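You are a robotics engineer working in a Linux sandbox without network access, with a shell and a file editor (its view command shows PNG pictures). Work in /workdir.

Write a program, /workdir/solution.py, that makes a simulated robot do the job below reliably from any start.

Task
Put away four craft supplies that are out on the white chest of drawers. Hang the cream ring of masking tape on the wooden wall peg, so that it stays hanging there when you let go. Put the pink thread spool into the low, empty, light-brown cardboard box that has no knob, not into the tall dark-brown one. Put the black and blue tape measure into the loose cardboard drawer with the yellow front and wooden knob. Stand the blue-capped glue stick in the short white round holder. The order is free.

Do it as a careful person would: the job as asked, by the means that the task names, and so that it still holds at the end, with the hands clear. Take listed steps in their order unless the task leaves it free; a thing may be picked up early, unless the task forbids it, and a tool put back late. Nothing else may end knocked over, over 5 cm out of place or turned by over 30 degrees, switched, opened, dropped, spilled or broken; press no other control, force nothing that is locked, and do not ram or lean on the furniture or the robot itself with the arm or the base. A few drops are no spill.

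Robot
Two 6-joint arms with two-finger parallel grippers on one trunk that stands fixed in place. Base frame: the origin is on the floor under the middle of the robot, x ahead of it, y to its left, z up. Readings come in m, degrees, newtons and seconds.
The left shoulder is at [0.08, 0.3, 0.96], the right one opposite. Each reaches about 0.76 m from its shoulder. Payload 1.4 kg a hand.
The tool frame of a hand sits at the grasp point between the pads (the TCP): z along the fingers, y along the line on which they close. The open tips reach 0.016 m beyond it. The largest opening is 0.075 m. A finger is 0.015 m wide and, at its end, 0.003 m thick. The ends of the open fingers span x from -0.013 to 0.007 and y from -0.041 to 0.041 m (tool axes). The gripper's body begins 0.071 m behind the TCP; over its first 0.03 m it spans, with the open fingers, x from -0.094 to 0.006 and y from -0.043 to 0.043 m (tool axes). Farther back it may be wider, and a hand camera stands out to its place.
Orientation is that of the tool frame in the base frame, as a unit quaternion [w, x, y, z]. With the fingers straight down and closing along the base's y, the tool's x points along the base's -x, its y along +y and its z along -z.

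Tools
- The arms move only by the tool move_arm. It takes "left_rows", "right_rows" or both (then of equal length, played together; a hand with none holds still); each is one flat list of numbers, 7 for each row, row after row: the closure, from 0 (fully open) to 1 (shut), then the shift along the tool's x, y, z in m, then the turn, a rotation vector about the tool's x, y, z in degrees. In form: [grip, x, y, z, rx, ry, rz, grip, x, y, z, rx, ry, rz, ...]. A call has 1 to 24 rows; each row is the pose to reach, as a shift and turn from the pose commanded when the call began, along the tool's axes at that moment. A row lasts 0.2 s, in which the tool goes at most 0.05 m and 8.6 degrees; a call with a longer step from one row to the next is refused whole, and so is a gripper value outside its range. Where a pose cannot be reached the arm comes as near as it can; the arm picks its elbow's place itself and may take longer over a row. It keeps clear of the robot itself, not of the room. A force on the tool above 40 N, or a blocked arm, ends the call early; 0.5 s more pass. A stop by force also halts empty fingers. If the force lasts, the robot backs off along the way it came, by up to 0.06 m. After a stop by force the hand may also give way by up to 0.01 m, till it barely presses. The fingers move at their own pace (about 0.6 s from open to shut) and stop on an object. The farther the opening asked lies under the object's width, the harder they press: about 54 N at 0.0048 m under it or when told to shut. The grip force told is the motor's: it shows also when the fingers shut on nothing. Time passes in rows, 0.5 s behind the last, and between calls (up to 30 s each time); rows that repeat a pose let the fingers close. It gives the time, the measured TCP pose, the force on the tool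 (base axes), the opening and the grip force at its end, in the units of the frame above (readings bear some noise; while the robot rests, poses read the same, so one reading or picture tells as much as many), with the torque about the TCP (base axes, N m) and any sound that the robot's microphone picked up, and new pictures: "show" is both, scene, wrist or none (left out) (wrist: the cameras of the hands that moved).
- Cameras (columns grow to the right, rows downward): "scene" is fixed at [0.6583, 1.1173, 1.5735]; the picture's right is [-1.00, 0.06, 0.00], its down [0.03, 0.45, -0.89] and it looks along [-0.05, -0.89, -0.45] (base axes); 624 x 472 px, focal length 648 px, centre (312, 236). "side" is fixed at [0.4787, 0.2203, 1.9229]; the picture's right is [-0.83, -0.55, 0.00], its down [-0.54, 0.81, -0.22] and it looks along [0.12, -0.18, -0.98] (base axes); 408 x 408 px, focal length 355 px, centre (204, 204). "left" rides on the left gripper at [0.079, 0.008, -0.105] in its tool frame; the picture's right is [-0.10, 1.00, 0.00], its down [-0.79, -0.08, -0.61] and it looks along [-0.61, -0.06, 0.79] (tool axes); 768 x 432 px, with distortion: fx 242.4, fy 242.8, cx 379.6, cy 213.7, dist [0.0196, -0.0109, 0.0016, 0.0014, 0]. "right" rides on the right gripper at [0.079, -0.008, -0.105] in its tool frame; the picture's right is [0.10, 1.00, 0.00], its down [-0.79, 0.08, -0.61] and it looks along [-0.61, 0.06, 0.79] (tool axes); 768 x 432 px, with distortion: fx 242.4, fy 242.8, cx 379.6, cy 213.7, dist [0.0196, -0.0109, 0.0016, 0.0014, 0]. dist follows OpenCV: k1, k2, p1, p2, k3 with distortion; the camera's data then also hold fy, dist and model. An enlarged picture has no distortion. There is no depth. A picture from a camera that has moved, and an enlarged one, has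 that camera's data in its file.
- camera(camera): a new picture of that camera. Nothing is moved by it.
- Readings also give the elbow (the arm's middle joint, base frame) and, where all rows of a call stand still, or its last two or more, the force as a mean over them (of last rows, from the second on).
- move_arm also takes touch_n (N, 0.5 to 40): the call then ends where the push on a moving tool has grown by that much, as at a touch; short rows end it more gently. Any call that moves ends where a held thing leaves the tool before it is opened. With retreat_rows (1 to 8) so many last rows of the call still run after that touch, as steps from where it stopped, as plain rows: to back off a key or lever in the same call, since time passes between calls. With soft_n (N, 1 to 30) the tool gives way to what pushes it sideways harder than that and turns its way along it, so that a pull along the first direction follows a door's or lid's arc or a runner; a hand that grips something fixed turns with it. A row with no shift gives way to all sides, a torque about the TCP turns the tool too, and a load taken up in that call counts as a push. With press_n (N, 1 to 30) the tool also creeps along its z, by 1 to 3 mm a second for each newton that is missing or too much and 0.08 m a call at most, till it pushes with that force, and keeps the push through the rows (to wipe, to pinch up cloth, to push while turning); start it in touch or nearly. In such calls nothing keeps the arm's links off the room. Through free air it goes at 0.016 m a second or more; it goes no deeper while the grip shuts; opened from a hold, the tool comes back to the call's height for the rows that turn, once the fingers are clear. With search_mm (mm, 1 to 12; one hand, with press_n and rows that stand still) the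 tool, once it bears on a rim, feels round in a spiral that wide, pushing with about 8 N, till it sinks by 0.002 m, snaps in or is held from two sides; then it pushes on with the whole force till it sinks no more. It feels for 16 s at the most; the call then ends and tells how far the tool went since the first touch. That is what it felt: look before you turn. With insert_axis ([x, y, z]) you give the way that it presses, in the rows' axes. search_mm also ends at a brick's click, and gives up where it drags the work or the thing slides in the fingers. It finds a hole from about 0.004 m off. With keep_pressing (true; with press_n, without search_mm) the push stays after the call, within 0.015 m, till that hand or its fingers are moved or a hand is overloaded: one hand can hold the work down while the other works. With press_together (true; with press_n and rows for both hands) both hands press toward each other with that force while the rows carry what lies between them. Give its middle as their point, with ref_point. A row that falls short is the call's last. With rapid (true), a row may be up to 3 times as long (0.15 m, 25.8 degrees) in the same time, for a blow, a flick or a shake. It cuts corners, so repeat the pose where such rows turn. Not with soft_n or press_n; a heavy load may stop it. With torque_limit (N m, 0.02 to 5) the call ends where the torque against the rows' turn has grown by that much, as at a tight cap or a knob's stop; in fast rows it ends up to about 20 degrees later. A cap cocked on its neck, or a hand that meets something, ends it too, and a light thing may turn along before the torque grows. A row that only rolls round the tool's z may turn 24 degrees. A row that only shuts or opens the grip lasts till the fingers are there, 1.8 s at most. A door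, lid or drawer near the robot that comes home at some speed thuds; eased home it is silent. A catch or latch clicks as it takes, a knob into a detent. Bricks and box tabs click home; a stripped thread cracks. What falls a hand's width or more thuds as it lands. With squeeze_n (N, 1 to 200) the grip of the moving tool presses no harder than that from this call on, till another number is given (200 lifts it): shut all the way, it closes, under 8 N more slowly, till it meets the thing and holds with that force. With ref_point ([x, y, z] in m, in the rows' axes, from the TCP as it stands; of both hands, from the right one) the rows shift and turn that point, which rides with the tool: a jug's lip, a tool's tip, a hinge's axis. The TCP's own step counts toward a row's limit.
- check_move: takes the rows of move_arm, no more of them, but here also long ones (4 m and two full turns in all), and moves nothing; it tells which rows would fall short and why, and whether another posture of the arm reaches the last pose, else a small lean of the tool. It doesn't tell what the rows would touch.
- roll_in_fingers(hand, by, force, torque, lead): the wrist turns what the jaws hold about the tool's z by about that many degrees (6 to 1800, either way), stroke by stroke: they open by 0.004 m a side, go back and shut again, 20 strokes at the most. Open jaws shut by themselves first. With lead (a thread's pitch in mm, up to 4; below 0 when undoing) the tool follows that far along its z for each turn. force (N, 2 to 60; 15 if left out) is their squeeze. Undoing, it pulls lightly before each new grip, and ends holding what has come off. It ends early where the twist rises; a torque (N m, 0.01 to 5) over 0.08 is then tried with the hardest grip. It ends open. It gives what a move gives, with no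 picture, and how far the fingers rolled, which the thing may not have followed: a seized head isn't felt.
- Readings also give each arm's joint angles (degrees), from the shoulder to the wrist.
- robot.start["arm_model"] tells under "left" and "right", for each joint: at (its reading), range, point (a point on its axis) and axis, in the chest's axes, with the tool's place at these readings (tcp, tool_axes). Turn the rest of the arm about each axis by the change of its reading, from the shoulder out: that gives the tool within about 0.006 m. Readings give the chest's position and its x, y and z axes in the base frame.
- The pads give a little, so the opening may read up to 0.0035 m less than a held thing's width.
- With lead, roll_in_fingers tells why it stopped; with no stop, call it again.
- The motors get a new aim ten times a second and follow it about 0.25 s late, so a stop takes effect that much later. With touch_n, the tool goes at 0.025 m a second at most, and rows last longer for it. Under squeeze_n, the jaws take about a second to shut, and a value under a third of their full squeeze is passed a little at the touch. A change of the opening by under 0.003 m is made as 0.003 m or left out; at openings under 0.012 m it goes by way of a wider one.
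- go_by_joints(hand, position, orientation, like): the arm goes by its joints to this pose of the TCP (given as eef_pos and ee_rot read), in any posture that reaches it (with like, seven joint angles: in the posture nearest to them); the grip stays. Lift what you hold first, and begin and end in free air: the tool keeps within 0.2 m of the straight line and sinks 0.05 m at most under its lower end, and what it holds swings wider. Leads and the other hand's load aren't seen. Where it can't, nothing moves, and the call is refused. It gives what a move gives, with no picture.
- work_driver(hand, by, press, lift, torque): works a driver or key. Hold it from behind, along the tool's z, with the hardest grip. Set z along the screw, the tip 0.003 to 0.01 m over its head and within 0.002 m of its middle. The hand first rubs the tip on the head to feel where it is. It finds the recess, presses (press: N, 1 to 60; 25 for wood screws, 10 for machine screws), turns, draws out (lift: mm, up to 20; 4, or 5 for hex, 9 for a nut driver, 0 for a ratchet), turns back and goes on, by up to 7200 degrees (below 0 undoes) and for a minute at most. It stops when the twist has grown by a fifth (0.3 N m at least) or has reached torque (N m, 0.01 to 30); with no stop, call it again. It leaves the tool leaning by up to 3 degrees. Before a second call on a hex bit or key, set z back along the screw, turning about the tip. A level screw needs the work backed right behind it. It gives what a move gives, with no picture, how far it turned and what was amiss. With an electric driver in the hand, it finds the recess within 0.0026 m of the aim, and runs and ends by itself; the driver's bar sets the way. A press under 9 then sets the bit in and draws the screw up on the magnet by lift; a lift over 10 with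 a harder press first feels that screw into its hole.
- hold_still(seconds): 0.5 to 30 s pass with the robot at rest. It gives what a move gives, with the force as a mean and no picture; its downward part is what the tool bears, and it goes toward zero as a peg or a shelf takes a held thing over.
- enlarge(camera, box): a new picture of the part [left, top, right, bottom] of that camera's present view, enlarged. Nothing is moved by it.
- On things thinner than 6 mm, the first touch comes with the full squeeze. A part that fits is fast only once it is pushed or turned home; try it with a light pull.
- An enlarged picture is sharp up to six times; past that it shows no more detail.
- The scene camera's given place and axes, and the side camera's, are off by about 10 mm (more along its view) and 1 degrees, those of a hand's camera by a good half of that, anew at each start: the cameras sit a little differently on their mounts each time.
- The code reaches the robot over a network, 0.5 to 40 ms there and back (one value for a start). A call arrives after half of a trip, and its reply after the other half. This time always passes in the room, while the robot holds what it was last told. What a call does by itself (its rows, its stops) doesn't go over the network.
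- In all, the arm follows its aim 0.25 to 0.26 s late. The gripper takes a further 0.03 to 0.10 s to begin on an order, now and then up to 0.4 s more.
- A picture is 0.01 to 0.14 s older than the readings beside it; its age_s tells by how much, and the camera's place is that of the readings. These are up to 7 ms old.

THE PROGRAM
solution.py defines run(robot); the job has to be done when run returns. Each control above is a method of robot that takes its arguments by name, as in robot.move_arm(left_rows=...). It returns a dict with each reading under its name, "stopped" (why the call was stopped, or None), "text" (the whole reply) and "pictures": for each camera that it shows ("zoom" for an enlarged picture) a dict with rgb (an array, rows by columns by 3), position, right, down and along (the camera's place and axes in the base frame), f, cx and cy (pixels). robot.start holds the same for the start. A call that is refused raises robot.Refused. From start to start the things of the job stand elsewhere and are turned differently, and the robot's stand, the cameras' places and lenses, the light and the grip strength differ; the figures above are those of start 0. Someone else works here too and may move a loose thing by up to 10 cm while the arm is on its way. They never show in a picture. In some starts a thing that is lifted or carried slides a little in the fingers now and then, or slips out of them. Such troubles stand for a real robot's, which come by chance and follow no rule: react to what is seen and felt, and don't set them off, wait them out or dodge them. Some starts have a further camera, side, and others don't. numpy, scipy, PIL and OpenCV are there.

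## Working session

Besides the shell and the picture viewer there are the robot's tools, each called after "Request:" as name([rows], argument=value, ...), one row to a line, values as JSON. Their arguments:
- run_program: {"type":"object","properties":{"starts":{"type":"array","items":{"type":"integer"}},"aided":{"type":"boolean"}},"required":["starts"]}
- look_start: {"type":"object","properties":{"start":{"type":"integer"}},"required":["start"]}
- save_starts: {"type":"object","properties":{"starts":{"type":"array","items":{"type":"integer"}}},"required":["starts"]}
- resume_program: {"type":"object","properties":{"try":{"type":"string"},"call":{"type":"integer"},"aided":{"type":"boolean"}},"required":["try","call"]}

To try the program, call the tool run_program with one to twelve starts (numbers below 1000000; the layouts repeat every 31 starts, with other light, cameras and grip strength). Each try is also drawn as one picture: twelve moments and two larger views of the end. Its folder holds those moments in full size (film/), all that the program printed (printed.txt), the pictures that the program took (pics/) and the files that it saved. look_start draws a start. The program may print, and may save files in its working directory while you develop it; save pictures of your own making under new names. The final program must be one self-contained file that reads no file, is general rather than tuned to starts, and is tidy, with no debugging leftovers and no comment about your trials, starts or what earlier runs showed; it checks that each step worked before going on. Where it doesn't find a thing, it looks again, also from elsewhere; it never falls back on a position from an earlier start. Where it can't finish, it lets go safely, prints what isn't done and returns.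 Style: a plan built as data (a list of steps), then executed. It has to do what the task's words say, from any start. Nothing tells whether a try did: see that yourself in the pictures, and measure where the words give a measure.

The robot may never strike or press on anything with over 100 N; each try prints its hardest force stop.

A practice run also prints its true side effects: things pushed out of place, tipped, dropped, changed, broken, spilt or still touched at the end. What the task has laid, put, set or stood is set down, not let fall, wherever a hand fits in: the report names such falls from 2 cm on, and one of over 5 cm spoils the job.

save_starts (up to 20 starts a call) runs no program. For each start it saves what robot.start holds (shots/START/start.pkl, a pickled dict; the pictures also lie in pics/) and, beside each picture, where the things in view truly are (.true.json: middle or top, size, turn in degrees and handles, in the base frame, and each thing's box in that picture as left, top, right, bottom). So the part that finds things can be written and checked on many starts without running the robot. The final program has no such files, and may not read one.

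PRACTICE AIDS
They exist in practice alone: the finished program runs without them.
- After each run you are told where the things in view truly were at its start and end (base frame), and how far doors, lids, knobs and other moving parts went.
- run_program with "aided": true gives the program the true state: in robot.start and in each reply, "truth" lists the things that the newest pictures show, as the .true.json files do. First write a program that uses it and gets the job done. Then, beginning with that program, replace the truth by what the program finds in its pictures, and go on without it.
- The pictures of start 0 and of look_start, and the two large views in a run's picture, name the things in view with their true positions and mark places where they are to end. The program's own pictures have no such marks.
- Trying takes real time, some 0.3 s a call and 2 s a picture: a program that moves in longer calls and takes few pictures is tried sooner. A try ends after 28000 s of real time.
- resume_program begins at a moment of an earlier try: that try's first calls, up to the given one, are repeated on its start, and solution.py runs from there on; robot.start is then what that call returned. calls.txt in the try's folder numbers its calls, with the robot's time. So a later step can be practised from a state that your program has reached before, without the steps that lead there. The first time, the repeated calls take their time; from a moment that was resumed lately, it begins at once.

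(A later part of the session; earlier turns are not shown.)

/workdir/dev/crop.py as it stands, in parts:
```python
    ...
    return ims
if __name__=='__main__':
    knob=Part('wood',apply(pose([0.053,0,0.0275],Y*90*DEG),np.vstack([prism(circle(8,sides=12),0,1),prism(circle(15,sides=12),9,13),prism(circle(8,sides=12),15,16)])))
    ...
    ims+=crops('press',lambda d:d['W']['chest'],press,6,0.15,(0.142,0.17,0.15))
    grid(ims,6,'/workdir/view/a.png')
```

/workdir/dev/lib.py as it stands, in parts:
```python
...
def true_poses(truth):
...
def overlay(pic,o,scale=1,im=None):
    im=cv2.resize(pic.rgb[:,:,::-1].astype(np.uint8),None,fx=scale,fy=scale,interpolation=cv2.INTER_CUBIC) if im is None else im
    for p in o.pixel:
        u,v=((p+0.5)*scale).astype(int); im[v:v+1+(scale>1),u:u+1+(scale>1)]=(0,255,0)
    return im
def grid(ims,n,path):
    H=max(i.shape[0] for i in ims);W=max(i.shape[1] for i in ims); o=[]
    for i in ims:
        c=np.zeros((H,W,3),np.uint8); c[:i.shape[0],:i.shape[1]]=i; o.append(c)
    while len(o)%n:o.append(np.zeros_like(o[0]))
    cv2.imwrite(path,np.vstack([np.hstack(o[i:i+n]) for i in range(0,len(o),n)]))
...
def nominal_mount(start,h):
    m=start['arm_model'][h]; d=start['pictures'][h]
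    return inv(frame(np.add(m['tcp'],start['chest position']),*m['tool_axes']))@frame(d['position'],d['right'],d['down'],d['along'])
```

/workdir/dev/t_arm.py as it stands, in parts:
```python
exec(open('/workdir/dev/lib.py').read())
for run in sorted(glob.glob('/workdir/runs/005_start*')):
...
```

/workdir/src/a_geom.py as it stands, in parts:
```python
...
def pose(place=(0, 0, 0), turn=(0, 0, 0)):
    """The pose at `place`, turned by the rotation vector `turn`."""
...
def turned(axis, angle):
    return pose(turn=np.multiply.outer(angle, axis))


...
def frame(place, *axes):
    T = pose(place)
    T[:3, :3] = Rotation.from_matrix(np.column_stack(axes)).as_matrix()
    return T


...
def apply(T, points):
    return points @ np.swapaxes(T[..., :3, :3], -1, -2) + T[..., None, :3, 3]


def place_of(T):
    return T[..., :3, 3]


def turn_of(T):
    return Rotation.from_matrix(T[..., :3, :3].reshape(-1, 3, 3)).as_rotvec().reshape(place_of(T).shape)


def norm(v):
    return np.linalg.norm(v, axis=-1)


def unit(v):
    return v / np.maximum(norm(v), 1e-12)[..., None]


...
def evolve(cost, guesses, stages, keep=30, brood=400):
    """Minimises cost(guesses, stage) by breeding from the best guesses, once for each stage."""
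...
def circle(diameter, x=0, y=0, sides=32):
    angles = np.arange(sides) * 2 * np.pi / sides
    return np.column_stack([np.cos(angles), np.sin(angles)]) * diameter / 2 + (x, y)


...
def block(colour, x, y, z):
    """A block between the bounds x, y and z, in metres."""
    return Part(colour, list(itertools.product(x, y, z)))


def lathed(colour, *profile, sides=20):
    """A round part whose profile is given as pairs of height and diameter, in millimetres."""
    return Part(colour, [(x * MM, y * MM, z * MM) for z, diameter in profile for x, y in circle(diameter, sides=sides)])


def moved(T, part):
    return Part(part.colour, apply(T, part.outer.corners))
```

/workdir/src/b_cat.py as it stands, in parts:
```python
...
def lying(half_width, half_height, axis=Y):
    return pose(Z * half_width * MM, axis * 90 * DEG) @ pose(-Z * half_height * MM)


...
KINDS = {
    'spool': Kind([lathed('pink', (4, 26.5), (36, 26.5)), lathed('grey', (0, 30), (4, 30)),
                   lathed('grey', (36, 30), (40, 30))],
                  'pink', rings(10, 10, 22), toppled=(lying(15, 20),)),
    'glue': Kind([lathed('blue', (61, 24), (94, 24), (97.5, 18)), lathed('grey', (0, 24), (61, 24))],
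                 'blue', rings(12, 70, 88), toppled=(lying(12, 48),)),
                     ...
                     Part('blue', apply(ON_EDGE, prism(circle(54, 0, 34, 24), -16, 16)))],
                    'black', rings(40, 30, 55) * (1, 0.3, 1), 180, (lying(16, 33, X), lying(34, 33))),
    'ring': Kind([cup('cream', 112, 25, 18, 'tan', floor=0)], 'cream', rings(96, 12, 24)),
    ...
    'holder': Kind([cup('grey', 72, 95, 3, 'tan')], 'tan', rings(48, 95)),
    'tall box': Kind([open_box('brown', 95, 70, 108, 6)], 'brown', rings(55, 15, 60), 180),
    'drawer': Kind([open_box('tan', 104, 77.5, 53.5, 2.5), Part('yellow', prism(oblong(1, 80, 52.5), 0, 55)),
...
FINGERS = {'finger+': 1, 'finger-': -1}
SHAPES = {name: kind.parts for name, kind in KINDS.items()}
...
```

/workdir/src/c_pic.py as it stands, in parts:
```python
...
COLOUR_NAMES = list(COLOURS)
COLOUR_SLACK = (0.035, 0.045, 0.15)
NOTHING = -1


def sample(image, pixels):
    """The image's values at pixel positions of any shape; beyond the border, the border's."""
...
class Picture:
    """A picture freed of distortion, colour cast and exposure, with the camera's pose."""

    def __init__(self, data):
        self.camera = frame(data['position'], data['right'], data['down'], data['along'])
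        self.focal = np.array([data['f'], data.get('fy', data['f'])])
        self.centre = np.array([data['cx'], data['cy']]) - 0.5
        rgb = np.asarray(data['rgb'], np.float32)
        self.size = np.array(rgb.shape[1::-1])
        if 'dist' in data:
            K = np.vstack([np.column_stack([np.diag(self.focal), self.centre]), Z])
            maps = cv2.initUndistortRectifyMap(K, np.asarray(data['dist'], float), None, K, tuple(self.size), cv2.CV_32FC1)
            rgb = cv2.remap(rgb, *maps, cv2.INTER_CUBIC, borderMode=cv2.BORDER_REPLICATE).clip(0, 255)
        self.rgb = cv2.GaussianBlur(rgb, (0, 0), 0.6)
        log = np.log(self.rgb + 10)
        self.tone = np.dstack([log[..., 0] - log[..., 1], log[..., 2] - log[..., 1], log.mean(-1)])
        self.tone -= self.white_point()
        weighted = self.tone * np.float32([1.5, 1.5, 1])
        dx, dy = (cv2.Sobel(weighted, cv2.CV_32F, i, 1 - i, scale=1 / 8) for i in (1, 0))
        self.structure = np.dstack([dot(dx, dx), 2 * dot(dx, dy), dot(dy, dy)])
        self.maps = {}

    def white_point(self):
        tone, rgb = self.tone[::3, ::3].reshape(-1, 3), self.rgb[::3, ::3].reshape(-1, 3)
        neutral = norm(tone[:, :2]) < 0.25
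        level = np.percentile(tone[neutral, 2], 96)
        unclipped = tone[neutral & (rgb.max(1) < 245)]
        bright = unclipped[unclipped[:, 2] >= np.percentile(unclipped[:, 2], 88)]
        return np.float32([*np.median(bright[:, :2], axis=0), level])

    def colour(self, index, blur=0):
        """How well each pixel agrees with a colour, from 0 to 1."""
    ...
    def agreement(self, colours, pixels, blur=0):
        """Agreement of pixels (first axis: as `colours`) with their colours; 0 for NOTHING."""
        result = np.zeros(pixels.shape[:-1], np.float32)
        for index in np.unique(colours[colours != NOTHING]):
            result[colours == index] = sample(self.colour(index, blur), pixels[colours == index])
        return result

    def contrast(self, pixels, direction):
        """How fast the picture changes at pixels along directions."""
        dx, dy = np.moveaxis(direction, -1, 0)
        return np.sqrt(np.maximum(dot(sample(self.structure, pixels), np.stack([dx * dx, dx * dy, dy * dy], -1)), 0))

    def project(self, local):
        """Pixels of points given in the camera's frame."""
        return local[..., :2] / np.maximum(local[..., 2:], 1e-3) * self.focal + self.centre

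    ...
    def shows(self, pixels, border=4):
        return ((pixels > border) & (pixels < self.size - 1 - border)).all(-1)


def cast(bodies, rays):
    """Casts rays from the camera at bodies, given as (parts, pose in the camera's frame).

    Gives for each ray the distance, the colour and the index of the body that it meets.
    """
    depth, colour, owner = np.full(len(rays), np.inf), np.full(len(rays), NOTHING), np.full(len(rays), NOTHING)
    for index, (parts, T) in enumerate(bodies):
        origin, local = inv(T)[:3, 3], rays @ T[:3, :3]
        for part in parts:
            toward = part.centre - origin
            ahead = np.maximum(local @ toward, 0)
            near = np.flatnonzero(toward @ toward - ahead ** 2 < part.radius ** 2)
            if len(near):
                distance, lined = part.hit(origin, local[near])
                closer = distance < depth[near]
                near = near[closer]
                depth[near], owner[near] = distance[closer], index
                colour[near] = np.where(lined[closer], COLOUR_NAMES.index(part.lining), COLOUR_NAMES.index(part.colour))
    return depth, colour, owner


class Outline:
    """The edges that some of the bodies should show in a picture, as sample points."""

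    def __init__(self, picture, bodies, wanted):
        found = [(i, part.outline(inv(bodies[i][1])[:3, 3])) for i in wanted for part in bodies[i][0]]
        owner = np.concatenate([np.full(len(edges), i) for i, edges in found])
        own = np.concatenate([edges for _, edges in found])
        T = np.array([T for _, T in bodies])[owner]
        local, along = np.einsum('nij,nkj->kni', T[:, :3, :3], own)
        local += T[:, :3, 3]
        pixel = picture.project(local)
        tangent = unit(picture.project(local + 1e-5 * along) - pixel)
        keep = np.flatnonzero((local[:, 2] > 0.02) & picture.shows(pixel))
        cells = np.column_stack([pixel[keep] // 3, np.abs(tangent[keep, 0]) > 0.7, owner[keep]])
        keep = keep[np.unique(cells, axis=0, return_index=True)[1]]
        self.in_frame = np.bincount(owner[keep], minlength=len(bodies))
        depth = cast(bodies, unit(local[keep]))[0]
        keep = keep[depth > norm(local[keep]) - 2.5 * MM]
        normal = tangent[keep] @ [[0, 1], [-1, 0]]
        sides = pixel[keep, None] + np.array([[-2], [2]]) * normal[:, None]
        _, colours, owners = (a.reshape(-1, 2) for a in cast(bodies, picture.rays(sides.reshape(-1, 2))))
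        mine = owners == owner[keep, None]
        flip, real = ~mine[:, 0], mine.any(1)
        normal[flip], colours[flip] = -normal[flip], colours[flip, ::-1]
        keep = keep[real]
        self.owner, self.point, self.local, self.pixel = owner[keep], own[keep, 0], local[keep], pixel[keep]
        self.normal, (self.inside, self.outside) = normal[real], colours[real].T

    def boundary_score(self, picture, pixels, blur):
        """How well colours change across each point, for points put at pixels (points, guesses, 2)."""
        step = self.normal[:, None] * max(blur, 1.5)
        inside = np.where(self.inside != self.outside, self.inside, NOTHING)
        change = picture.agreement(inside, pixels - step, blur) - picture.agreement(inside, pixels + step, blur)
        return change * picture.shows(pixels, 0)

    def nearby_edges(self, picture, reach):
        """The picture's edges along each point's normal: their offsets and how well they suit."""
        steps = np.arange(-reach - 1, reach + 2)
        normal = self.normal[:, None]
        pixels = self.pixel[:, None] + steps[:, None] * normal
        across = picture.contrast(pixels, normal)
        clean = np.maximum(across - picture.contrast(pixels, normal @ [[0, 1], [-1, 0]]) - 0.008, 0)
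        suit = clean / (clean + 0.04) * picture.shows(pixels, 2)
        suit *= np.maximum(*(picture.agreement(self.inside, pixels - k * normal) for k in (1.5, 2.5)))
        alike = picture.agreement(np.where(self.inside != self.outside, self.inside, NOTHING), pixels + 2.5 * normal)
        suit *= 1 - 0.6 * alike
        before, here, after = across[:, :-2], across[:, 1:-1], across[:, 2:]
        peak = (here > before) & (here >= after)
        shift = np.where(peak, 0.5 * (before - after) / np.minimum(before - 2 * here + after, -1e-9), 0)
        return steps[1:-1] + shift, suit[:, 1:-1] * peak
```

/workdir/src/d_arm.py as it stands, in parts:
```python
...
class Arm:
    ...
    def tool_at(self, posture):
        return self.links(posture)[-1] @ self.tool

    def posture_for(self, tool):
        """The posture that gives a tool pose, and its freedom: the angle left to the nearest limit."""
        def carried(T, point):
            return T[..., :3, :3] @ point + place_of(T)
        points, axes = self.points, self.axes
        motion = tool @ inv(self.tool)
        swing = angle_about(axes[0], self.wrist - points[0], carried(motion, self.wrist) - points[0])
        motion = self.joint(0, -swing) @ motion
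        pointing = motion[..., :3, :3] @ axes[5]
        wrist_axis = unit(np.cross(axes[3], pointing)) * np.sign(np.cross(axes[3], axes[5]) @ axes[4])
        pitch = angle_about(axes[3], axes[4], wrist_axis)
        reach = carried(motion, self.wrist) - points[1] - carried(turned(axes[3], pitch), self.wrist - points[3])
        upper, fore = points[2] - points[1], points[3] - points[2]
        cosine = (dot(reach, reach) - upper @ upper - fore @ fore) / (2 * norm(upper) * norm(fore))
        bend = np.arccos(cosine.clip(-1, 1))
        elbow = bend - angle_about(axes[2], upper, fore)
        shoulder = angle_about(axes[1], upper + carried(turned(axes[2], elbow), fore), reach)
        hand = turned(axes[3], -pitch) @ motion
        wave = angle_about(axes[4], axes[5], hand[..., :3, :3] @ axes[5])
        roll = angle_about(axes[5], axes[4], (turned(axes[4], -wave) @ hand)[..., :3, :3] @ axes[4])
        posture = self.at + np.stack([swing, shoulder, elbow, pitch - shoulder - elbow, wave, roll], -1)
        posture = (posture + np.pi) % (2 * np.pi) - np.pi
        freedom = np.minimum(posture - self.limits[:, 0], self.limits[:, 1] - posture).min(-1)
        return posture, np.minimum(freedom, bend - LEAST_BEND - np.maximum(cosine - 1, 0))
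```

```bash
cd /workdir; export OMP_NUM_THREADS=1 OPENBLAS_NUM_THREADS=1
python - <<'E'
s=open('src/c_pic.py').read()
a=s.index('class Outline:')
s=s[:a]+'''class Outline:
    """The edges that the wanted bodies should show in a picture, as sample points."""

    def __init__(self, picture, bodies, wanted):
        self.picture = picture
        found = [(name, part.outline(place_of(inv(bodies[name])))) for name in wanted for part in SHAPES[name]]
        owner = np.concatenate([np.full(len(edges), list(bodies).index(name)) for name, edges in found])
        own = np.concatenate([edges for _, edges in found])
        T = np.array(list(bodies.values()))[owner]
        local, along = np.einsum('nij,nkj->kni', T[:, :3, :3], own)
        local += place_of(T)
        pixel = picture.project(local)
        tangent = unit(picture.project(local + 1e-5 * along) - pixel)
        cells = np.column_stack([pixel // 3, np.abs(tangent[:, 0]) > 0.7, owner])
        keep = np.unique(cells, axis=0, return_index=True)[1]
        self.whole = dict(zip(bodies, np.bincount(owner[keep], minlength=len(bodies))))
        keep = keep[(local[keep, 2] > 0.02) & picture.shows(pixel[keep])]
        keep = keep[cast(bodies, unit(local[keep]))[0] > norm(local[keep]) - 2.5 * MM]
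        normal = tangent[keep] @ QUARTER_TURN
        sides = pixel[keep, None] + np.array([[-2], [2]]) * normal[:, None]
        _, colours, owners = (a.reshape(-1, 2) for a in cast(bodies, picture.rays(sides.reshape(-1, 2))))
        mine = owners == owner[keep, None]
        flip, real = ~mine[:, 0], mine.any(1)
        normal[flip], colours[flip] = -normal[flip], colours[flip, ::-1]
        keep = keep[real]
        self.owner = np.array(list(bodies))[owner[keep]]
        self.point, self.pixel, self.depth = own[keep, 0], pixel[keep], local[keep, 2]
        self.normal, (self.inside, outside) = normal[real], colours[real].T
        self.ending = np.where(self.inside != outside, self.inside, NOTHING)

    def __len__(self):
        return len(self.owner)

    def pixels(self, bodies):
        """Where the points show (points, guesses, 2) for stacks of guessed poses of the bodies."""
        local = np.zeros((len(next(iter(bodies.values()))), len(self), 3))
        for name in set(self.owner):
            local[:, self.owner == name] = apply(bodies[name], self.point[self.owner == name])
        return self.picture.project(local).swapaxes(0, 1)

    def boundary(self, pixels, blur):
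        """How well each point's colour ends there, for points put at pixels (points, guesses, 2)."""
        step = self.normal[:, None] * max(blur, 1.5)
        within, beyond = (self.picture.agreement(self.ending, pixels + s, blur) for s in (-step, step))
        return (within - beyond) * self.picture.shows(pixels, 0)

    def match(self, tolerance):
        """For each point the picture's most likely edge: its offset along the normal, and a weight."""
        picture, normal = self.picture, self.normal[:, None]
        steps = np.arange(-9, 10)
        pixels = self.pixel[:, None] + steps[:, None] * normal
        across = picture.contrast(pixels, normal)
        clean = np.maximum(across - picture.contrast(pixels, normal @ QUARTER_TURN) - 0.008, 0)
        suit = clean / (clean + 0.04) * picture.shows(pixels, 2)
        suit *= np.maximum(*(picture.agreement(self.inside, pixels - k * normal) for k in (1.5, 2.5)))
        suit *= 1 - 0.6 * picture.agreement(self.ending, pixels + 2.5 * normal)
        before, here, after = across[:, :-2], across[:, 1:-1], across[:, 2:]
        offset = steps[1:-1] + 0.5 * (before - after) / np.minimum(before - 2 * here + after, -1e-9)
        width = tolerance * self.blur()[:, None]
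        weight = suit[:, 1:-1] * ((here > before) & (here >= after)) * np.exp(-0.5 * (offset / width) ** 2)
        best = np.arange(len(self)), weight.argmax(1)
        return offset[best].clip(-9, 9), weight[best]

    def blur(self):
        """How far off a true edge may lie, in pixels, through the picture's and the shape's flaws."""
        return np.hypot(0.8, 0.6 * MM * self.picture.focal[0] / self.depth)
'''
s=s.replace('''NOTHING = -1
''','''NOTHING = -1
QUARTER_TURN = np.array([[0, 1], [-1, 0]])
''')
s=s.replace('''    """Casts rays from the camera at bodies, given as (parts, pose in the camera's frame).
''','''    """Casts rays from the camera at bodies, given by name with their poses in the camera's frame.
''')
s=s.replace('''    for index, (parts, T) in enumerate(bodies):
        origin, local = inv(T)[:3, 3], rays @ T[:3, :3]
        for part in parts:''','''    for index, (name, T) in enumerate(bodies.items()):
        origin, local = place_of(inv(T)), rays @ T[:3, :3]
        for part in SHAPES[name]:''')
s=s.replace('''        self.camera = frame(data['position'], data['right'], data['down'], data['along'])
''','').replace("colour cast and exposure, with the camera's pose.","colour cast and exposure.")
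open('src/c_pic.py','w').write(s)
E
cat > src/e_world.py <<'E'


# ---------------------------------------------------------------------------------------------
# The world as the robot believes it to be.  Its frame has the origin at the front left corner
# of the chest top, x toward the wall, y to the left and z up.
# ---------------------------------------------------------------------------------------------

def doubt(shift, turn):
    """Standard deviations of a pose, given in millimetres and degrees."""
    return np.concatenate([np.broadcast_to(shift, 3) * MM, np.broadcast_to(turn, 3) * DEG])


STAND_DOUBT = doubt((20, 20, 5), (0.2, 0.2, 2))
SHOULDER_DOUBT = doubt(2, 0.3)
MOUNT_DOUBT = doubt((4, 4, 8), 0.6)
RESTING_DOUBT = doubt((4, 4, 0.5), (0.7, 0.7, 5))
LOOSE_DOUBT = doubt(5, 5)
HELD_DOUBT = doubt((3, 1, 3), (2, 6, 2))
JOINT_DOUBT = np.array([0.6, 0.6, 0.6, 2.2, 2.2, 2.2]) * DEG
JOINT_PLAY = np.array([0.2, 0.2, 0.2, 0.5, 0.5, 0.5]) * DEG


@dataclass
class View:
    picture: Picture
    camera: np.ndarray       # its pose in the world
    hand: dict               # the poses of the hand's own parts and load in the camera's frame


class World:
    """A Kalman filter over the poses of all things and the errors of both arms and cameras."""

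    def __init__(self, start):
        self.arms = {hand: Arm(start, hand) for hand in HANDS}
        self.posture, self.opening = {}, {}
        self.read(start)
        self.last_seen_from = dict(self.posture)
        keys = ['stand', *itertools.product(HANDS, ('shoulder', 'joints', 'mount')), *KINDS]
        self.slots = {key: slice(6 * i, 6 * i + 6) for i, key in enumerate(keys)}
        self.state, self.cov = np.zeros(6 * len(keys)), np.zeros((6 * len(keys),) * 2)
        self.anchors, self.holders = {}, {}
        self.put('stand', pose(-Z * CHEST_HEIGHT), STAND_DOUBT)
        for hand, arm in self.arms.items():
            camera = frame(*(start['pictures'][hand][key] for key in ('position', 'right', 'down', 'along')))
            self.put((hand, 'mount'), inv(arm.tool) @ camera, MOUNT_DOUBT)
            self.put((hand, 'shoulder'), pose(arm.points[0]), SHOULDER_DOUBT)
            self.put((hand, 'joints'), None, JOINT_DOUBT)

    def read(self, reply):
        for hand in HANDS:
            self.posture[hand] = np.radians(reply[f'{hand}_joint angles'])[JOINTS]
            self.opening[hand] = reply[f'{hand}_grip_width']

    def put(self, key, anchor, spread, holder=None):
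        """Sets a pose afresh: in the world, or in the tool frame of the hand that holds the thing."""
        slot = self.slots[key]
        self.state[slot] = self.cov[slot] = self.cov[:, slot] = 0
        self.anchors[key], self.holders[key] = anchor, holder
        self.loosen(key, spread)

    def loosen(self, key, spread):
        self.cov[self.slots[key], self.slots[key]] += np.diag(spread ** 2)

    def forget(self, name):
        del self.anchors[name], self.holders[name]

    def things(self, holder=None):
        """The known things that a hand holds, or that no hand holds."""
        return [name for name in KINDS if name in self.anchors and self.holders[name] == holder]

    def estimate(self, key, state=None):
        change = (self.state if state is None else state)[..., self.slots[key]]
        T = pose(turn=change[..., 3:]) @ self.anchors[key]
        T[..., :3, 3] = place_of(self.anchors[key]) + change[..., :3]
        return T

    def base(self, hand, state=None):
        shoulder = hand, 'shoulder'
        return self.estimate('stand', state) @ self.estimate(shoulder, state) @ inv(self.anchors[shoulder])

    def tool(self, hand, state=None):
        errors = (self.state if state is None else state)[..., self.slots[hand, 'joints']]
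        return self.base(hand, state) @ self.arms[hand].tool_at(self.posture[hand] + errors)

    def links(self, hand, posture):
        """How the links have moved into the world when the joints read `posture`."""
        return self.base(hand) @ self.arms[hand].links(posture + self.state[self.slots[hand, 'joints']])

    def posture_for(self, hand, tool):
        """What the joints read when the tool truly has a pose, and the freedom left there."""
        posture, freedom = self.arms[hand].posture_for(inv(self.base(hand)) @ tool)
        return posture - self.state[self.slots[hand, 'joints']], freedom

    def hand_parts(self, hand, state=None):
        to_camera = inv(self.estimate((hand, 'mount'), state))
        parts = {name: to_camera @ pose(Y * side * self.opening[hand] / 2) for name, side in FINGERS.items()}
        return {**parts, 'palm': to_camera, **{name: to_camera @ self.estimate(name, state) for name in self.things(hand)}}

    def camera(self, hand, state=None):
        return self.tool(hand, state) @ self.estimate((hand, 'mount'), state)

    def scenery(self, camera, state=None):
        return {'chest': inv(camera), **{name: inv(camera) @ self.estimate(name, state) for name in self.things()}}

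    def bodies(self, hand, state=None):
        """Everything that a hand's camera may see, in the camera's frame."""
        return {**self.scenery(self.camera(hand, state), state), **self.hand_parts(hand, state)}

    def absorb(self, hand, picture):
        """Learns from a picture that the hand's camera has just taken."""
        moved_by = min(1, 0.1 + norm(self.posture[hand] - self.last_seen_from[hand]) / (60 * DEG))
        self.last_seen_from[hand] = self.posture[hand]
        self.loosen((hand, 'joints'), JOINT_PLAY * moved_by)
        self.loosen((hand, 'shoulder'), doubt(0.7, 0))
        self.fit(hand, picture, list(FINGERS))
        for name in self.things(hand):
            self.put(name, self.estimate(name), HELD_DOUBT, hand)
            self.fit(hand, picture, [name])
        self.fit(hand, picture, ['chest'] + self.things())
        return View(picture, self.camera(hand), self.hand_parts(hand))

    def linearised(self, hand, picture, names, state):
        """The outline of some bodies, and how its points move along their normals with the state."""
        outline = Outline(picture, self.bodies(hand, state), names)
        pixels = outline.pixels(self.bodies(hand, state + 1e-5 * np.eye(len(state))))
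        return outline, dot(pixels - outline.pixel[:, None], outline.normal[:, None]) / 1e-5

    def aligned(self, hand, picture, names):
        """The likely state that lays the bodies' outline roughly on the picture's colour boundaries."""
        outline, slopes = self.linearised(hand, picture, names, self.state)
        if len(outline) < 12:
            return self.state
        weights = 1 / np.sqrt([np.sum(outline.owner == name) for name in outline.owner])
        weights /= weights.sum()
        variances, axes = np.linalg.eigh(self.cov)
        root = axes * np.sqrt(variances.clip(0))
        _, scatter, ways = np.linalg.svd(np.sqrt(weights)[:, None] * slopes @ root, full_matrices=False)
        ways = ways[:6] @ root.T

        def cost(guesses, blur):
            pixels = outline.pixels(self.bodies(hand, self.state + guesses @ ways))
            return 0.002 * dot(guesses, guesses) - weights @ outline.boundary(pixels, blur)
        blurs = [blur for blur in (12, 8, 8, 4, 4) if blur < 2 * scatter[0]] + [2, 2, 1]
        return self.state + evolve(cost, RANDOM.normal(0, 1.5, (500, 6)), blurs)[0] @ ways

    def fit(self, hand, picture, names):
        """Updates the filter with the edges of some bodies."""
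        state = self.aligned(hand, picture, names)
        for tolerance in (2.5, 1.7, 1.2, 1):
            outline, slopes = self.linearised(hand, picture, names, state)
            offset, weight = outline.match(tolerance)
            crowd = np.array([weight[outline.owner == name].sum() for name in outline.owner])
            weight = weight / (5 + crowd / 15) / outline.blur() ** 2
            cov = np.linalg.solve(np.eye(len(state)) + self.cov @ (slopes.T * weight @ slopes), self.cov)
            state = self.state + cov @ slopes.T @ (weight * (offset + slopes @ (state - self.state)))
        self.state, self.cov = state, (cov + cov.T) / 2

    def find_chest(self, hand, picture):
        """Finds roughly where the robot stands, from the white of the chest top."""
        pixels = np.mgrid[8:picture.size[0]:12, 8:picture.size[1]:12].reshape(2, -1).T.astype(float)
        camera = inv(self.estimate('stand')) @ self.camera(hand)
        rays = picture.rays(pixels)
        free = np.isinf(cast(self.hand_parts(hand), rays)[0])
        rays = rays @ camera[:3, :3].T
        free &= rays[:, 2] < -0.1
        points = place_of(camera) + rays[free] * (CHEST_HEIGHT - camera[2, 3]) / rays[free, 2:]
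        white = sample(picture.colour(COLOUR_NAMES.index('white'), 2), pixels[free]) - 0.35

        def stand(guesses):
            return inv(pose(guesses * (1, 1, 0) + Z * CHEST_HEIGHT, guesses * Z))

        def cost(guesses, _):
            x, y, _ = apply(stand(guesses), points).T
            return -white @ ((0 < x) & (x < CHEST_DEPTH) & (-CHEST_WIDTH < y) & (y < 0))
        best, _ = evolve(cost, RANDOM.uniform((0.15, -0.1, -0.3), (0.65, 0.7, 0.3), (2000, 3)), range(5))
        self.put('stand', stand(best), STAND_DOUBT)

    def around(self, view, name, T):
        """The bodies in a view, with one thing supposed at the pose T."""
        return {**self.scenery(view.camera), **view.hand, name: inv(view.camera) @ T}

    def evidence(self, name, T, views):
        """How much of a thing's outline the views would show, and how much of that they bear out."""
        outlines = [Outline(view.picture, self.around(view, name, T), [name]) for view in views]
        weights = np.concatenate([outline.match(1.5)[1] for outline in outlines])
        return max(len(outline) / max(outline.whole[name], 1) for outline in outlines), weights.sum() / (len(weights) + 5)

    def likely_places(self, name, rest, views):
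        """Places on the chest top (the peg: on the wall) at which the thing's telling colour shows."""
        kind = KINDS[name]
        if name == 'peg':
            places = np.mgrid[CHEST_DEPTH - 0.008:CHEST_DEPTH:1, -CHEST_WIDTH:0.3:0.01, 0.1:0.45:0.01]
        else:
            places = np.mgrid[0:CHEST_DEPTH:0.008, -CHEST_WIDTH:0:0.008, 0:1]
        places = np.moveaxis(places, 0, -1)
        marks = apply(rest, kind.marks)
        scores = []
        for yaw in yaws(kind, rest, 45):
            points = places[..., None, :] + apply(turned(Z, yaw), marks)
            scores.append(sum(self.colour_at(points, kind.mark, view) for view in views).mean(-1))
        score = np.max(scores, axis=0)
        peaks = (score == ndimage.maximum_filter(score, 7)) & (score > 0.5 * score.max())
        return places[peaks][np.argsort(-score[peaks])[:7]]

    @staticmethod
    def colour_at(points, colour, view):
        local = apply(inv(view.camera), points)
        pixels = view.picture.project(local)
        shown = view.picture.shows(pixels) & (local[..., 2] > 0.02)
        return sample(view.picture.colour(COLOUR_NAMES.index(colour), 1), pixels) * shown * ~view.masked(pixels)

    def settled(self, name, T, views, spread, blurs):
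        """The pose near T at which the thing's outline best suits the views, and its cost."""
        outlines = [Outline(view.picture, self.around(view, name, T), [name]) for view in views]
        count = sum(map(len, outlines)) + 20
        middle = pose(apply(T, KINDS[name].centre[None])[0])

        def poses(guesses):
            return middle @ pose(guesses[..., :3], guesses[..., 3:]) @ inv(middle) @ T

        def cost(guesses, blur):
            stack = poses(guesses)
            return -sum(outline.boundary(outline.pixels({name: inv(view.camera) @ stack}), blur).sum(0)
                        for outline, view in zip(outlines, views)) / count
        best, least = evolve(cost, RANDOM.normal(size=(150, 6)) * spread, blurs, keep=12, brood=100)
        return poses(best), least

    def best_pose(self, name, views):
        kind = KINDS[name]
        spread = doubt((3, 8, 8), 0) if name == 'peg' else doubt((8, 8, 0), (0, 0, 10))
        found = []
        for rest in (pose(), *kind.toppled):
            for place in self.likely_places(name, rest, views):
                tries = [self.settled(name, pose(place, Z * yaw) @ rest, views, spread, (3, 2)) for yaw in yaws(kind, rest, 30)]
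                for T, _ in sorted(tries, key=lambda attempt: attempt[1])[:2]:
                    T, _ = self.settled(name, T, views, spread / 3, (2, 1, 1, 0))
                    found.append((self.evidence(name, T, views)[1], T))
        return found


def yaws(kind, rest, step):
    """The turns about the vertical, `step` degrees apart, in which a resting thing looks different."""
    return np.arange(0, max(kind.repeats if rest[2, 2] > 0.5 else 360, 1), step) * DEG
E
python - <<'E'
s=open('/workdir/src/e_world.py').read()
s=s.replace('''load in the camera's frame

''','''load in the camera's frame

    def __post_init__(self):
        pixels = np.mgrid[:self.picture.size[0]:4, :self.picture.size[1]:4].T
        depth = cast(self.hand, self.picture.rays(pixels.reshape(-1, 2)))[0]
        self.clear = np.isinf(depth).reshape(pixels.shape[:2]).astype(np.float32)

    def colour_at(self, points, colour):
        """How well points of the world show a colour; 0 where they are out of sight."""
        local = apply(inv(self.camera), points)
        pixels = self.picture.project(local)
        shown = self.picture.shows(pixels) * (local[..., 2] > 0.02) * sample(self.clear, pixels / 4)
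        return sample(self.picture.colour(COLOUR_NAMES.index(colour), 1), pixels) * shown

''',1)
a=s.index('    @staticmethod\n    def colour_at'); b=s.index('    def settled')
s=s[:a]+s[b:]
s=s.replace('self.colour_at(points, kind.mark, view)','view.colour_at(points, kind.mark)')
open('/workdir/src/e_world.py','w').write(s)
E
cat > dev/t_world.py <<'E'
exec(open('/workdir/dev/lib.py').read())
def truth_world(L):
    T=true_poses(sum([o.get('truth',[]) for t,k,o in L],[])); o=T['peg']-[0.792,0.255,1.121]; W=dict(T)
    W['tumbler']=pose(o+[0.74,0.10,0.84]); W['tall box']=pose(o+[0.77,-0.15,0.84],Z*np.pi/2); W['peg']=pose(o+[0.832,0.255,1.115]); W['stamp']=pose(o+[0.58,-0.32,0.84],Z*np.pi/2)
    C=pose(o+[0.368,0.1785,0.84]); return {k:inv(C)@v for k,v in W.items()},C
def shots(L):
    last=L[0][2]
    for t,k,o in L[1:]:
        if 'left_joint angles' in o: last=o
        if t in('survey','near'): yield t,k['camera'],last,o['pictures'][k['camera']]
def perr(n,T,W):
    E=inv(W[n])@T; r=KINDS[n].repeats; y=np.degrees(np.arctan2(E[1,0],E[0,0])); y=(y+r/2)%r-r/2 if r else 0
    return '%s(%.0f %.0f %.0f|%.0f t%.0f)'%(n,*((place_of(T)-place_of(W[n]))/MM),y,np.degrees(np.arccos(min(1,E[2,2]))))
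if __name__=='__main__':
  ims=[]
  for s in sys.argv[1:]:
    L=pickle.load(open(f'/workdir/runs/005_start{s}/log.pkl','rb')); W,C=truth_world(L); S=list(shots(L)); w=World(L[0][2]); views=[]; t0=time.time()
    sv=[x for x in S if x[0]=='survey']
    for i in (2,0,7,8):
        t,h,rep,d=sv[i]; w.read(rep); p=Picture(d)
        if not views: w.find_chest(h,p); print('stand',place_of(w.estimate('stand')@C)/MM,turn_of(w.estimate('stand'))/DEG)
        views.append(w.absorb(h,p)); ims.append(overlay(p,Outline(p,w.bodies(h),['chest',*FINGERS])))
    print('stand',place_of(w.estimate('stand')@C)/MM,turn_of(w.estimate('stand'))/DEG,time.time()-t0)
    for n in KINDS:
        t0=time.time(); f=sorted(w.best_pose(n,views),key=lambda a:-a[0]); w.put(n,f[0][1],RESTING_DOUBT)
        other=[a for a in f if norm(place_of(a[1])-place_of(f[0][1]))>0.02 or (KINDS[n].repeats==360 and a[1][:3,0]@f[0][1][:3,0]<0)]
        print(' ',perr(n,f[0][1],W),'%.2f'%f[0][0],'next','%.2f '%other[0][0]+perr(n,other[0][1],W) if other else '','%.1fs'%(time.time()-t0))
  grid(ims[:8],2,'/workdir/view/a.png')
E
python dev/t_world.py 0 1
```

```text
stand [-15.253  -0.061   0.   ] [ 0.     0.    -0.858]
stand [-1.805 -2.157  3.661] [ 0.03  -0.03  -0.351] 1.5503742694854736
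  spool(6 -5 0|0 t0) 0.33 next 0.15 spool(-35 3 15|0 t90) 0.6s
  glue(2 -5 -0|0 t0) 0.51 next 0.12 glue(122 281 12|0 t90) 1.6s
  measure(1 -3 0|-2 t0) 0.43 next 0.39 measure(-33 -2 34|-2 t90) 2.2s
  ring(4 -2 0|0 t0) 0.48 next 0.01 ring(-207 -344 0|0 t0) 0.3s
  tumbler(8 -3 0|0 t0) 0.49 next  0.1s
  holder(-1 -7 0|0 t0) 0.31 next 0.10 holder(62 -118 0|0 t0) 0.4s
  tall box(10 -6 0|1 t0) 0.42 next  0.4s
  drawer(-0 -3 0|180 t0) 0.52 next 0.51 drawer(0 -3 0|-1 t0) 1.6s
  box(5 -6 0|-0 t0) 0.52 next 0.39 box(-169 188 0|-90 t0) 0.7s
  stamp(4 -9 -0|6 t0) 0.42 next 0.27 stamp(217 203 0|83 t0) 0.9s
  peg(3 -9 7|0 t0) 0.36 next  0.0s
stand [-14.606   0.219   0.   ] [ 0.     0.    -1.752]
stand [-3.085 -4.47   3.313] [ 0.078 -0.037 -0.315] 1.6183693408966064
  spool(7 -7 0|0 t0) 0.29 next 0.12 spool(-23 -11 15|0 t90) 0.6s
  glue(1 -3 0|0 t0) 0.51 next 0.17 glue(-127 226 12|0 t90) 1.6s
  measure(2 -2 -0|0 t0) 0.45 next 0.39 measure(-26 -21 34|-1 t90) 2.8s
  ring(3 -2 0|0 t0) 0.42 next 0.05 ring(-179 -559 0|0 t0) 0.7s
  tumbler(6 -4 0|0 t0) 0.43 next  0.1s
  holder(2 -6 0|0 t0) 0.34 next 0.08 holder(132 405 0|0 t0) 0.4s
  tall box(9 -6 0|-1 t0) 0.31 next  0.4s
  drawer(1 -2 0|-1 t0) 0.47 next 0.39 drawer(2 -2 0|179 t0) 1.5s
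  box(5 -7 0|-0 t0) 0.50 next 0.41 box(-247 258 -0|-65 t0) 0.7s
  stamp(3 -7 0|5 t0) 0.42 next 0.26 stamp(173 149 0|2 t0) 0.9s
  peg(8 -2 3|0 t0) 0.31 next  0.0s
```

```bash
cd /workdir; export OMP_NUM_THREADS=1 OPENBLAS_NUM_THREADS=1
cat > dev/t_chest.py <<'E'
__name__='x'; exec(open('/workdir/dev/t_world.py').read())
R={k:[] for k in('front','back','left','right')}; ims=[]
for s in (0,1,3,8,9,22):
    L=pickle.load(open(f'/workdir/runs/005_start{s}/log.pkl','rb')); W,C=truth_world(L); S=list(shots(L)); w=World(L[0][2])
    w.put('stand',inv(C),doubt(1,0.1))
    for n in KINDS: w.put(n,W[n],doubt(0.3,0.3) if n not in('tumbler','tall box','stamp','peg') else doubt((4,4,4*(n=='peg')),(0,0,3)))
    fit=w.fit; w.fit=lambda h,p,names:fit(h,p,[n for n in names if n!='chest'])
    for t,h,rep,d in S:
        w.read(rep); p=Picture(d); w.absorb(h,p)
        o=Outline(p,w.bodies(h),['chest'])
        if len(o)<10: continue
        off,wt=o.match(4)
        for k,m,dv in(('front',o.point[:,0]<1e-4,-X),('back',o.point[:,0]>CHEST_DEPTH-1e-4,X),('left',o.point[:,1]>-1e-4,Y),('right',o.point[:,1]<-CHEST_WIDTH+1e-4,-Y)):
            g=dot(p.project(apply(w.bodies(h)['chest'],o.point+dv*MM))-o.pixel,o.normal); m=m&(wt>0.15)&(np.abs(g)>0.1)
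            if m.sum()>8: R[k].append((np.median(off[m]/g[m]),np.median(off[m]),np.median(np.abs(g[m])),wt[m].mean()))
    print(s,[perr(n,w.estimate(n),W) for n in('tumbler','tall box','stamp','peg')], w.state[w.slots['left','joints']]/DEG)
for k,v in R.items(): v=np.array(v); print(k,len(v),np.median(v,0),v.std(0))
E
python dev/t_chest.py
```

```text
0 ['tumbler(1 -0 -0|0 t0)', 'tall box(2 -1 0|-0 t0)', 'stamp(-0 -1 0|1 t0)', 'peg(6 -0 -5|0 t0)'] [-0.371  0.209 -0.021  0.608 -2.33   1.574]
1 ['tumbler(-1 -0 0|0 t0)', 'tall box(1 -0 0|0 t0)', 'stamp(0 -1 0|1 t0)', 'peg(6 -0 -7|0 t0)'] [-0.121 -0.039  0.018 -0.441 -1.291 -3.414]
3 ['tumbler(0 0 0|0 t0)', 'tall box(1 -0 0|-0 t0)', 'stamp(1 -1 0|0 t0)', 'peg(7 1 -6|0 t0)'] [-0.456  0.026  0.189 -1.156 -2.093  0.759]
8 ['tumbler(0 -0 -0|0 t0)', 'tall box(1 -1 0|-0 t0)', 'stamp(-0 -1 0|-0 t0)', 'peg(7 -0 -7|0 t0)'] [ 0.623  0.006 -0.079 -0.588  1.528  0.4  ]
9 ['tumbler(1 0 -0|0 t0)', 'tall box(1 -1 0|-0 t0)', 'stamp(-0 -1 0|0 t0)', 'peg(6 -0 -2|0 t0)'] [-0.017  0.442 -0.026  2.541  0.467 -0.665]
22 ['tumbler(1 -0 0|0 t0)', 'tall box(1 -0 0|0 t0)', 'stamp(0 -1 0|0 t0)', 'peg(7 1 -6|0 t0)'] [ 0.074  0.692 -0.296  2.338  0.411 -1.526]
front 85 [0.603 0.389 0.664 0.688] [0.559 0.422 0.397 0.099]
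back 113 [3.954 0.723 0.215 0.587] [5.304 1.426 0.064 0.143]
left 105 [1.004 0.493 0.397 0.833] [1.056 0.583 0.283 0.047]
right 40 [7.749 1.443 0.133 0.602] [5.222 0.892 0.109 0.076]
```

```bash
cd /workdir; export OMP_NUM_THREADS=1 OPENBLAS_NUM_THREADS=1
python - <<'E'
s=open('src/c_pic.py').read()
s=s.replace('''        log = np.log(self.rgb + 10)
        self.tone = np.dstack([log[..., 0] - log[..., 1], log[..., 2] - log[..., 1], log.mean(-1)])
        self.tone -= self.white_point()
        weighted = self.tone * np.float32([1.5, 1.5, 1])
''','''        self.tone = np.log(self.rgb + 10) @ OPPONENTS
        self.tone -= self.white_point()
        self.level = cv2.GaussianBlur(self.rgb.mean(-1) + 10, (0, 0), 1)
        weighted = self.rgb @ OPPONENTS * np.float32([1.5, 1.5, 1])
''')
s=s.replace('''NOTHING = -1
''','''OPPONENTS = np.float32([[1, 0, 1 / 3], [-1, -1, 1 / 3], [0, 1, 1 / 3]])
NOTHING = -1
''')
s=s.replace('''        clean = np.maximum(across - picture.contrast(pixels, normal @ QUARTER_TURN) - 0.008, 0)
''','''        along = picture.contrast(pixels, normal @ QUARTER_TURN)
        clean = np.maximum((across - along) / sample(picture.level, pixels) - 0.008, 0)
''')
open('src/c_pic.py','w').write(s)
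s=open('src/b_cat.py').read()
s=s.replace("(lying(16, 33, X), lying(34, 33))","(lying(16, 33, X),)")
open('src/b_cat.py','w').write(s)
E
cat >> dev/t_chest.py <<'E'
ims=[]
for s in (0,8,22):
    L=pickle.load(open(f'/workdir/runs/005_start{s}/log.pkl','rb')); W,C=truth_world(L); S=list(shots(L)); w=World(L[0][2])
    w.put('stand',inv(C),doubt(1,0.1))
    for n in KINDS:
        if n!='peg': w.put(n,W[n],doubt(0.3,0.3) if n not in('tumbler','tall box','stamp','peg') else doubt((4,4,4*(n=='peg')),(0,0,3)))
    k=0
    for t,h,rep,d in S:
        w.read(rep); p=Picture(d); v=w.absorb(h,p); B=w.around(v,'peg',W['peg']); o=Outline(p,B,['peg'])
        if len(o)>20 and k<6:
            k+=1; c=place_of(B['peg']); u=o.pixel.mean(0); sc=125/(0.08*242/c[2]); A=np.array([[sc,0,125-sc*u[0]],[0,sc,125-sc*u[1]]])
            im=cv2.warpAffine((p.rgb[:,:,::-1]*1.7).clip(0,255).astype(np.uint8),A,(250,250),flags=cv2.INTER_CUBIC)
            for q in o.pixel: cv2.circle(im,tuple((A@np.r_[q,1]).round().astype(int)),1,(0,255,0),-1)
            ims.append(im)
grid(ims,6,'/workdir/view/a.png')
E
python dev/t_chest.py
```

```text
0 ['tumbler(-0 -0 -0|0 t0)', 'tall box(0 -1 0|-0 t0)', 'stamp(-1 0 0|1 t0)', 'peg(6 -1 -6|0 t0)'] [-0.323  0.09   0.032  0.573 -2.391  1.376]
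1 ['tumbler(-1 -0 0|0 t0)', 'tall box(-0 0 0|0 t0)', 'stamp(-0 -0 0|1 t0)', 'peg(5 -0 -7|0 t0)'] [-0.094 -0.141  0.143 -0.553 -1.225 -3.457]
3 ['tumbler(-0 -0 0|0 t0)', 'tall box(-0 0 0|-0 t0)', 'stamp(-0 0 -0|0 t0)', 'peg(6 0 -6|0 t0)'] [-0.405 -0.068  0.232 -1.202 -2.079  0.55 ]
8 ['tumbler(-1 -1 0|0 t0)', 'tall box(-1 -0 0|-0 t0)', 'stamp(-1 0 0|-0 t0)', 'peg(6 -1 -7|0 t0)'] [ 0.714 -0.05   0.085 -0.765  1.606  0.23 ]
9 ['tumbler(-0 -0 -0|0 t0)', 'tall box(-0 0 0|-0 t0)', 'stamp(-1 1 -0|0 t0)', 'peg(5 -1 -2|0 t0)'] [ 0.143  0.16   0.226  2.419  0.728 -0.64 ]
22 ['tumbler(-0 -0 0|0 t0)', 'tall box(-0 0 0|0 t0)', 'stamp(-1 1 -0|1 t0)', 'peg(6 -0 -7|0 t0)'] [ 0.214  0.554 -0.201  2.377  0.659 -1.388]
front 85 [-0.099 -0.075  0.66   0.698] [0.45  0.451 0.4   0.097]
back 113 [2.405 0.415 0.216 0.634] [4.804 1.343 0.064 0.165]
left 105 [-0.053 -0.027  0.396  0.831] [0.895 0.405 0.288 0.037]
right 40 [7.4   1.129 0.132 0.632] [5.381 0.621 0.11  0.08 ]
```

View /workdir/view/a.png

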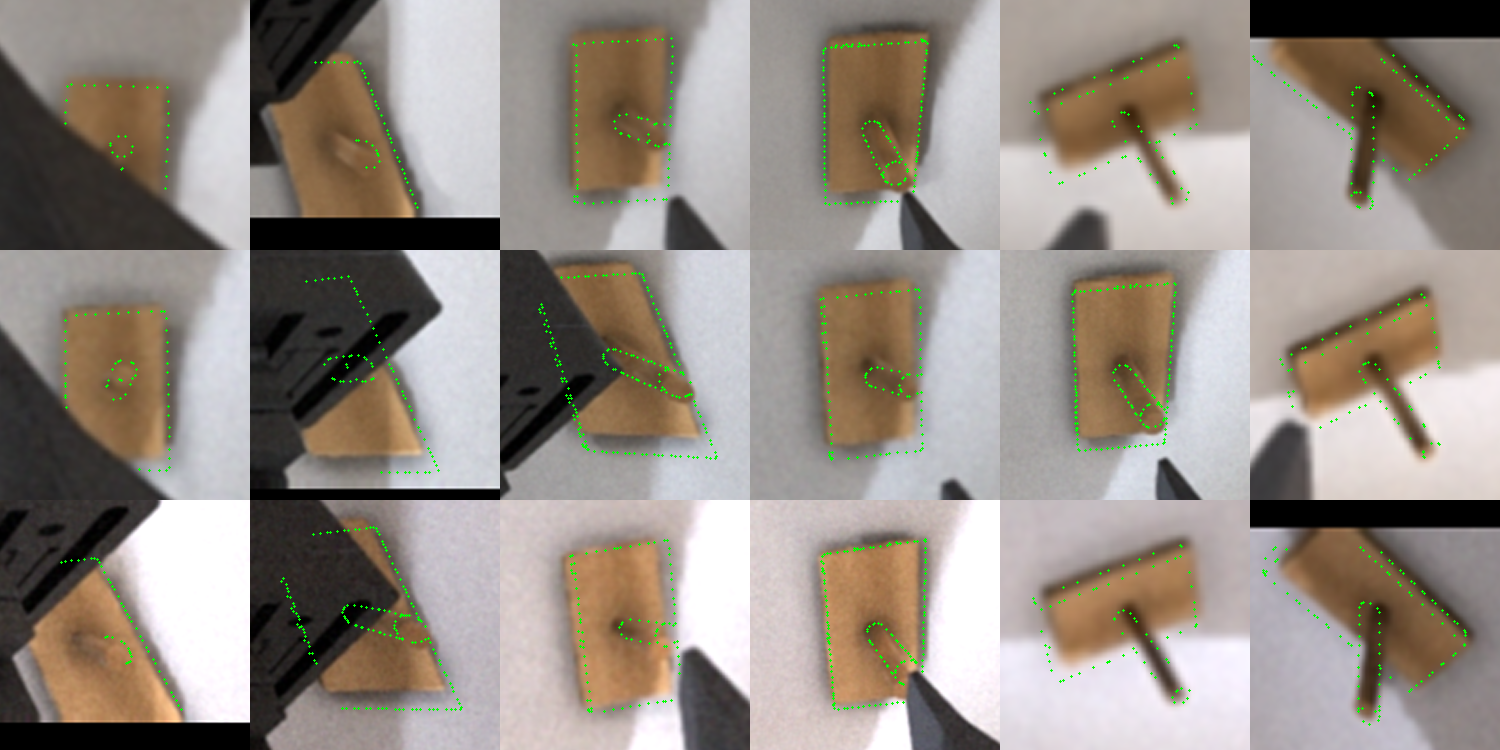

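```bash
cd /workdir; export OMP_NUM_THREADS=1 OPENBLAS_NUM_THREADS=1
sed -i 's/CHEST_HEIGHT, CHEST_DEPTH, CHEST_WIDTH = .*/CHEST_HEIGHT, CHEST_DEPTH, CHEST_WIDTH = 0.84, 0.474, 0.9/' src/b_cat.py
cat > dev/t_peg.py <<'E'
__name__='x'; exec(open('/workdir/dev/t_world.py').read())
V=[]
for s in (0,1,3,8,9,22):
    L=pickle.load(open(f'/workdir/runs/005_start{s}/log.pkl','rb')); W,C=truth_world(L); S=list(shots(L)); w=World(L[0][2])
    w.put('stand',inv(C),doubt(1,0.1))
    for n in KINDS:
        if n!='peg': w.put(n,W[n],doubt(0.3,0.3) if n not in('tumbler','tall box','stamp','peg') else doubt(1,1))
    for t,h,rep,d in S:
        w.read(rep); p=Picture(d); v=w.absorb(h,p); B=w.around(v,'peg',W['peg']); o=Outline(p,B,['peg'])
        if len(o)>20: V.append((p,{k:B[k] for k in('peg','palm',*FINGERS)}))
print(len(V))
def sc(x):
    SHAPES['peg']=[block('wood',(x[0]*MM,(x[0]+x[1])*MM),(-x[2]*MM,x[2]*MM),(x[3]*MM,x[4]*MM)),moved(pose(Z*x[5]*MM,-Y*(90-x[7])*DEG),lathed('wood',(-x[0],12),(x[6],12),sides=16))]
    t=0
    for p,B in V:
        o=Outline(p,B,['peg']); t+=o.match(1.5)[1].sum()/(len(o)+5)
    return t/len(V)
x=np.array([5,10,30,-55,45,0,80,0.]); best=sc(x)
for st in (4,2,2,1,1):
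    for i in range(8):
        for d in(st,-st):
            y=x.copy(); y[i]+=d; s=sc(y)
            if s>best: best,x=s,y; break
    print(x,best)
E
python dev/t_peg.py
```

```text
Shell command timed out.
Tool interaction exceeded 880.0 seconds.
```

```bash

```

```text
(no output)
```

```bash
cd /workdir; free -m; pkill -f t_peg; export OMP_NUM_THREADS=1 OPENBLAS_NUM_THREADS=1
sed -i "s/if len(o)>20: V.append((p,/if len(o)>20: p.maps={}; V.append((p,/" dev/t_peg.py
sed -i 's/for s in (0,1,3,8,9,22):/for s in (0,8,22):/' dev/t_peg.py
sed -i "s/^    for t,h,rep,d in S:/    del L\n    for t,h,rep,d in S:/" dev/t_peg.py
(ulimit -v 2500000; timeout 300 python dev/t_peg.py)
```

```text
               total        used        free      shared  buff/cache   available
Mem:            3984         230        3847          13          61        3754
Swap:              0           0           0
30
[  5.  10.  30. -55.  41.   4.  80.   0.] 0.36934912627534905
[  7.   8.  30. -55.  43.   2.  80.   0.] 0.40015149599381594
[  7.   8.  30. -55.  43.   2.  80.   0.] 0.40015149599381594
[  7.   9.  30. -56.  43.   2.  80.   0.] 0.403561801050253
[  7.   8.  30. -56.  43.   2.  80.   0.] 0.4036989218457574
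```

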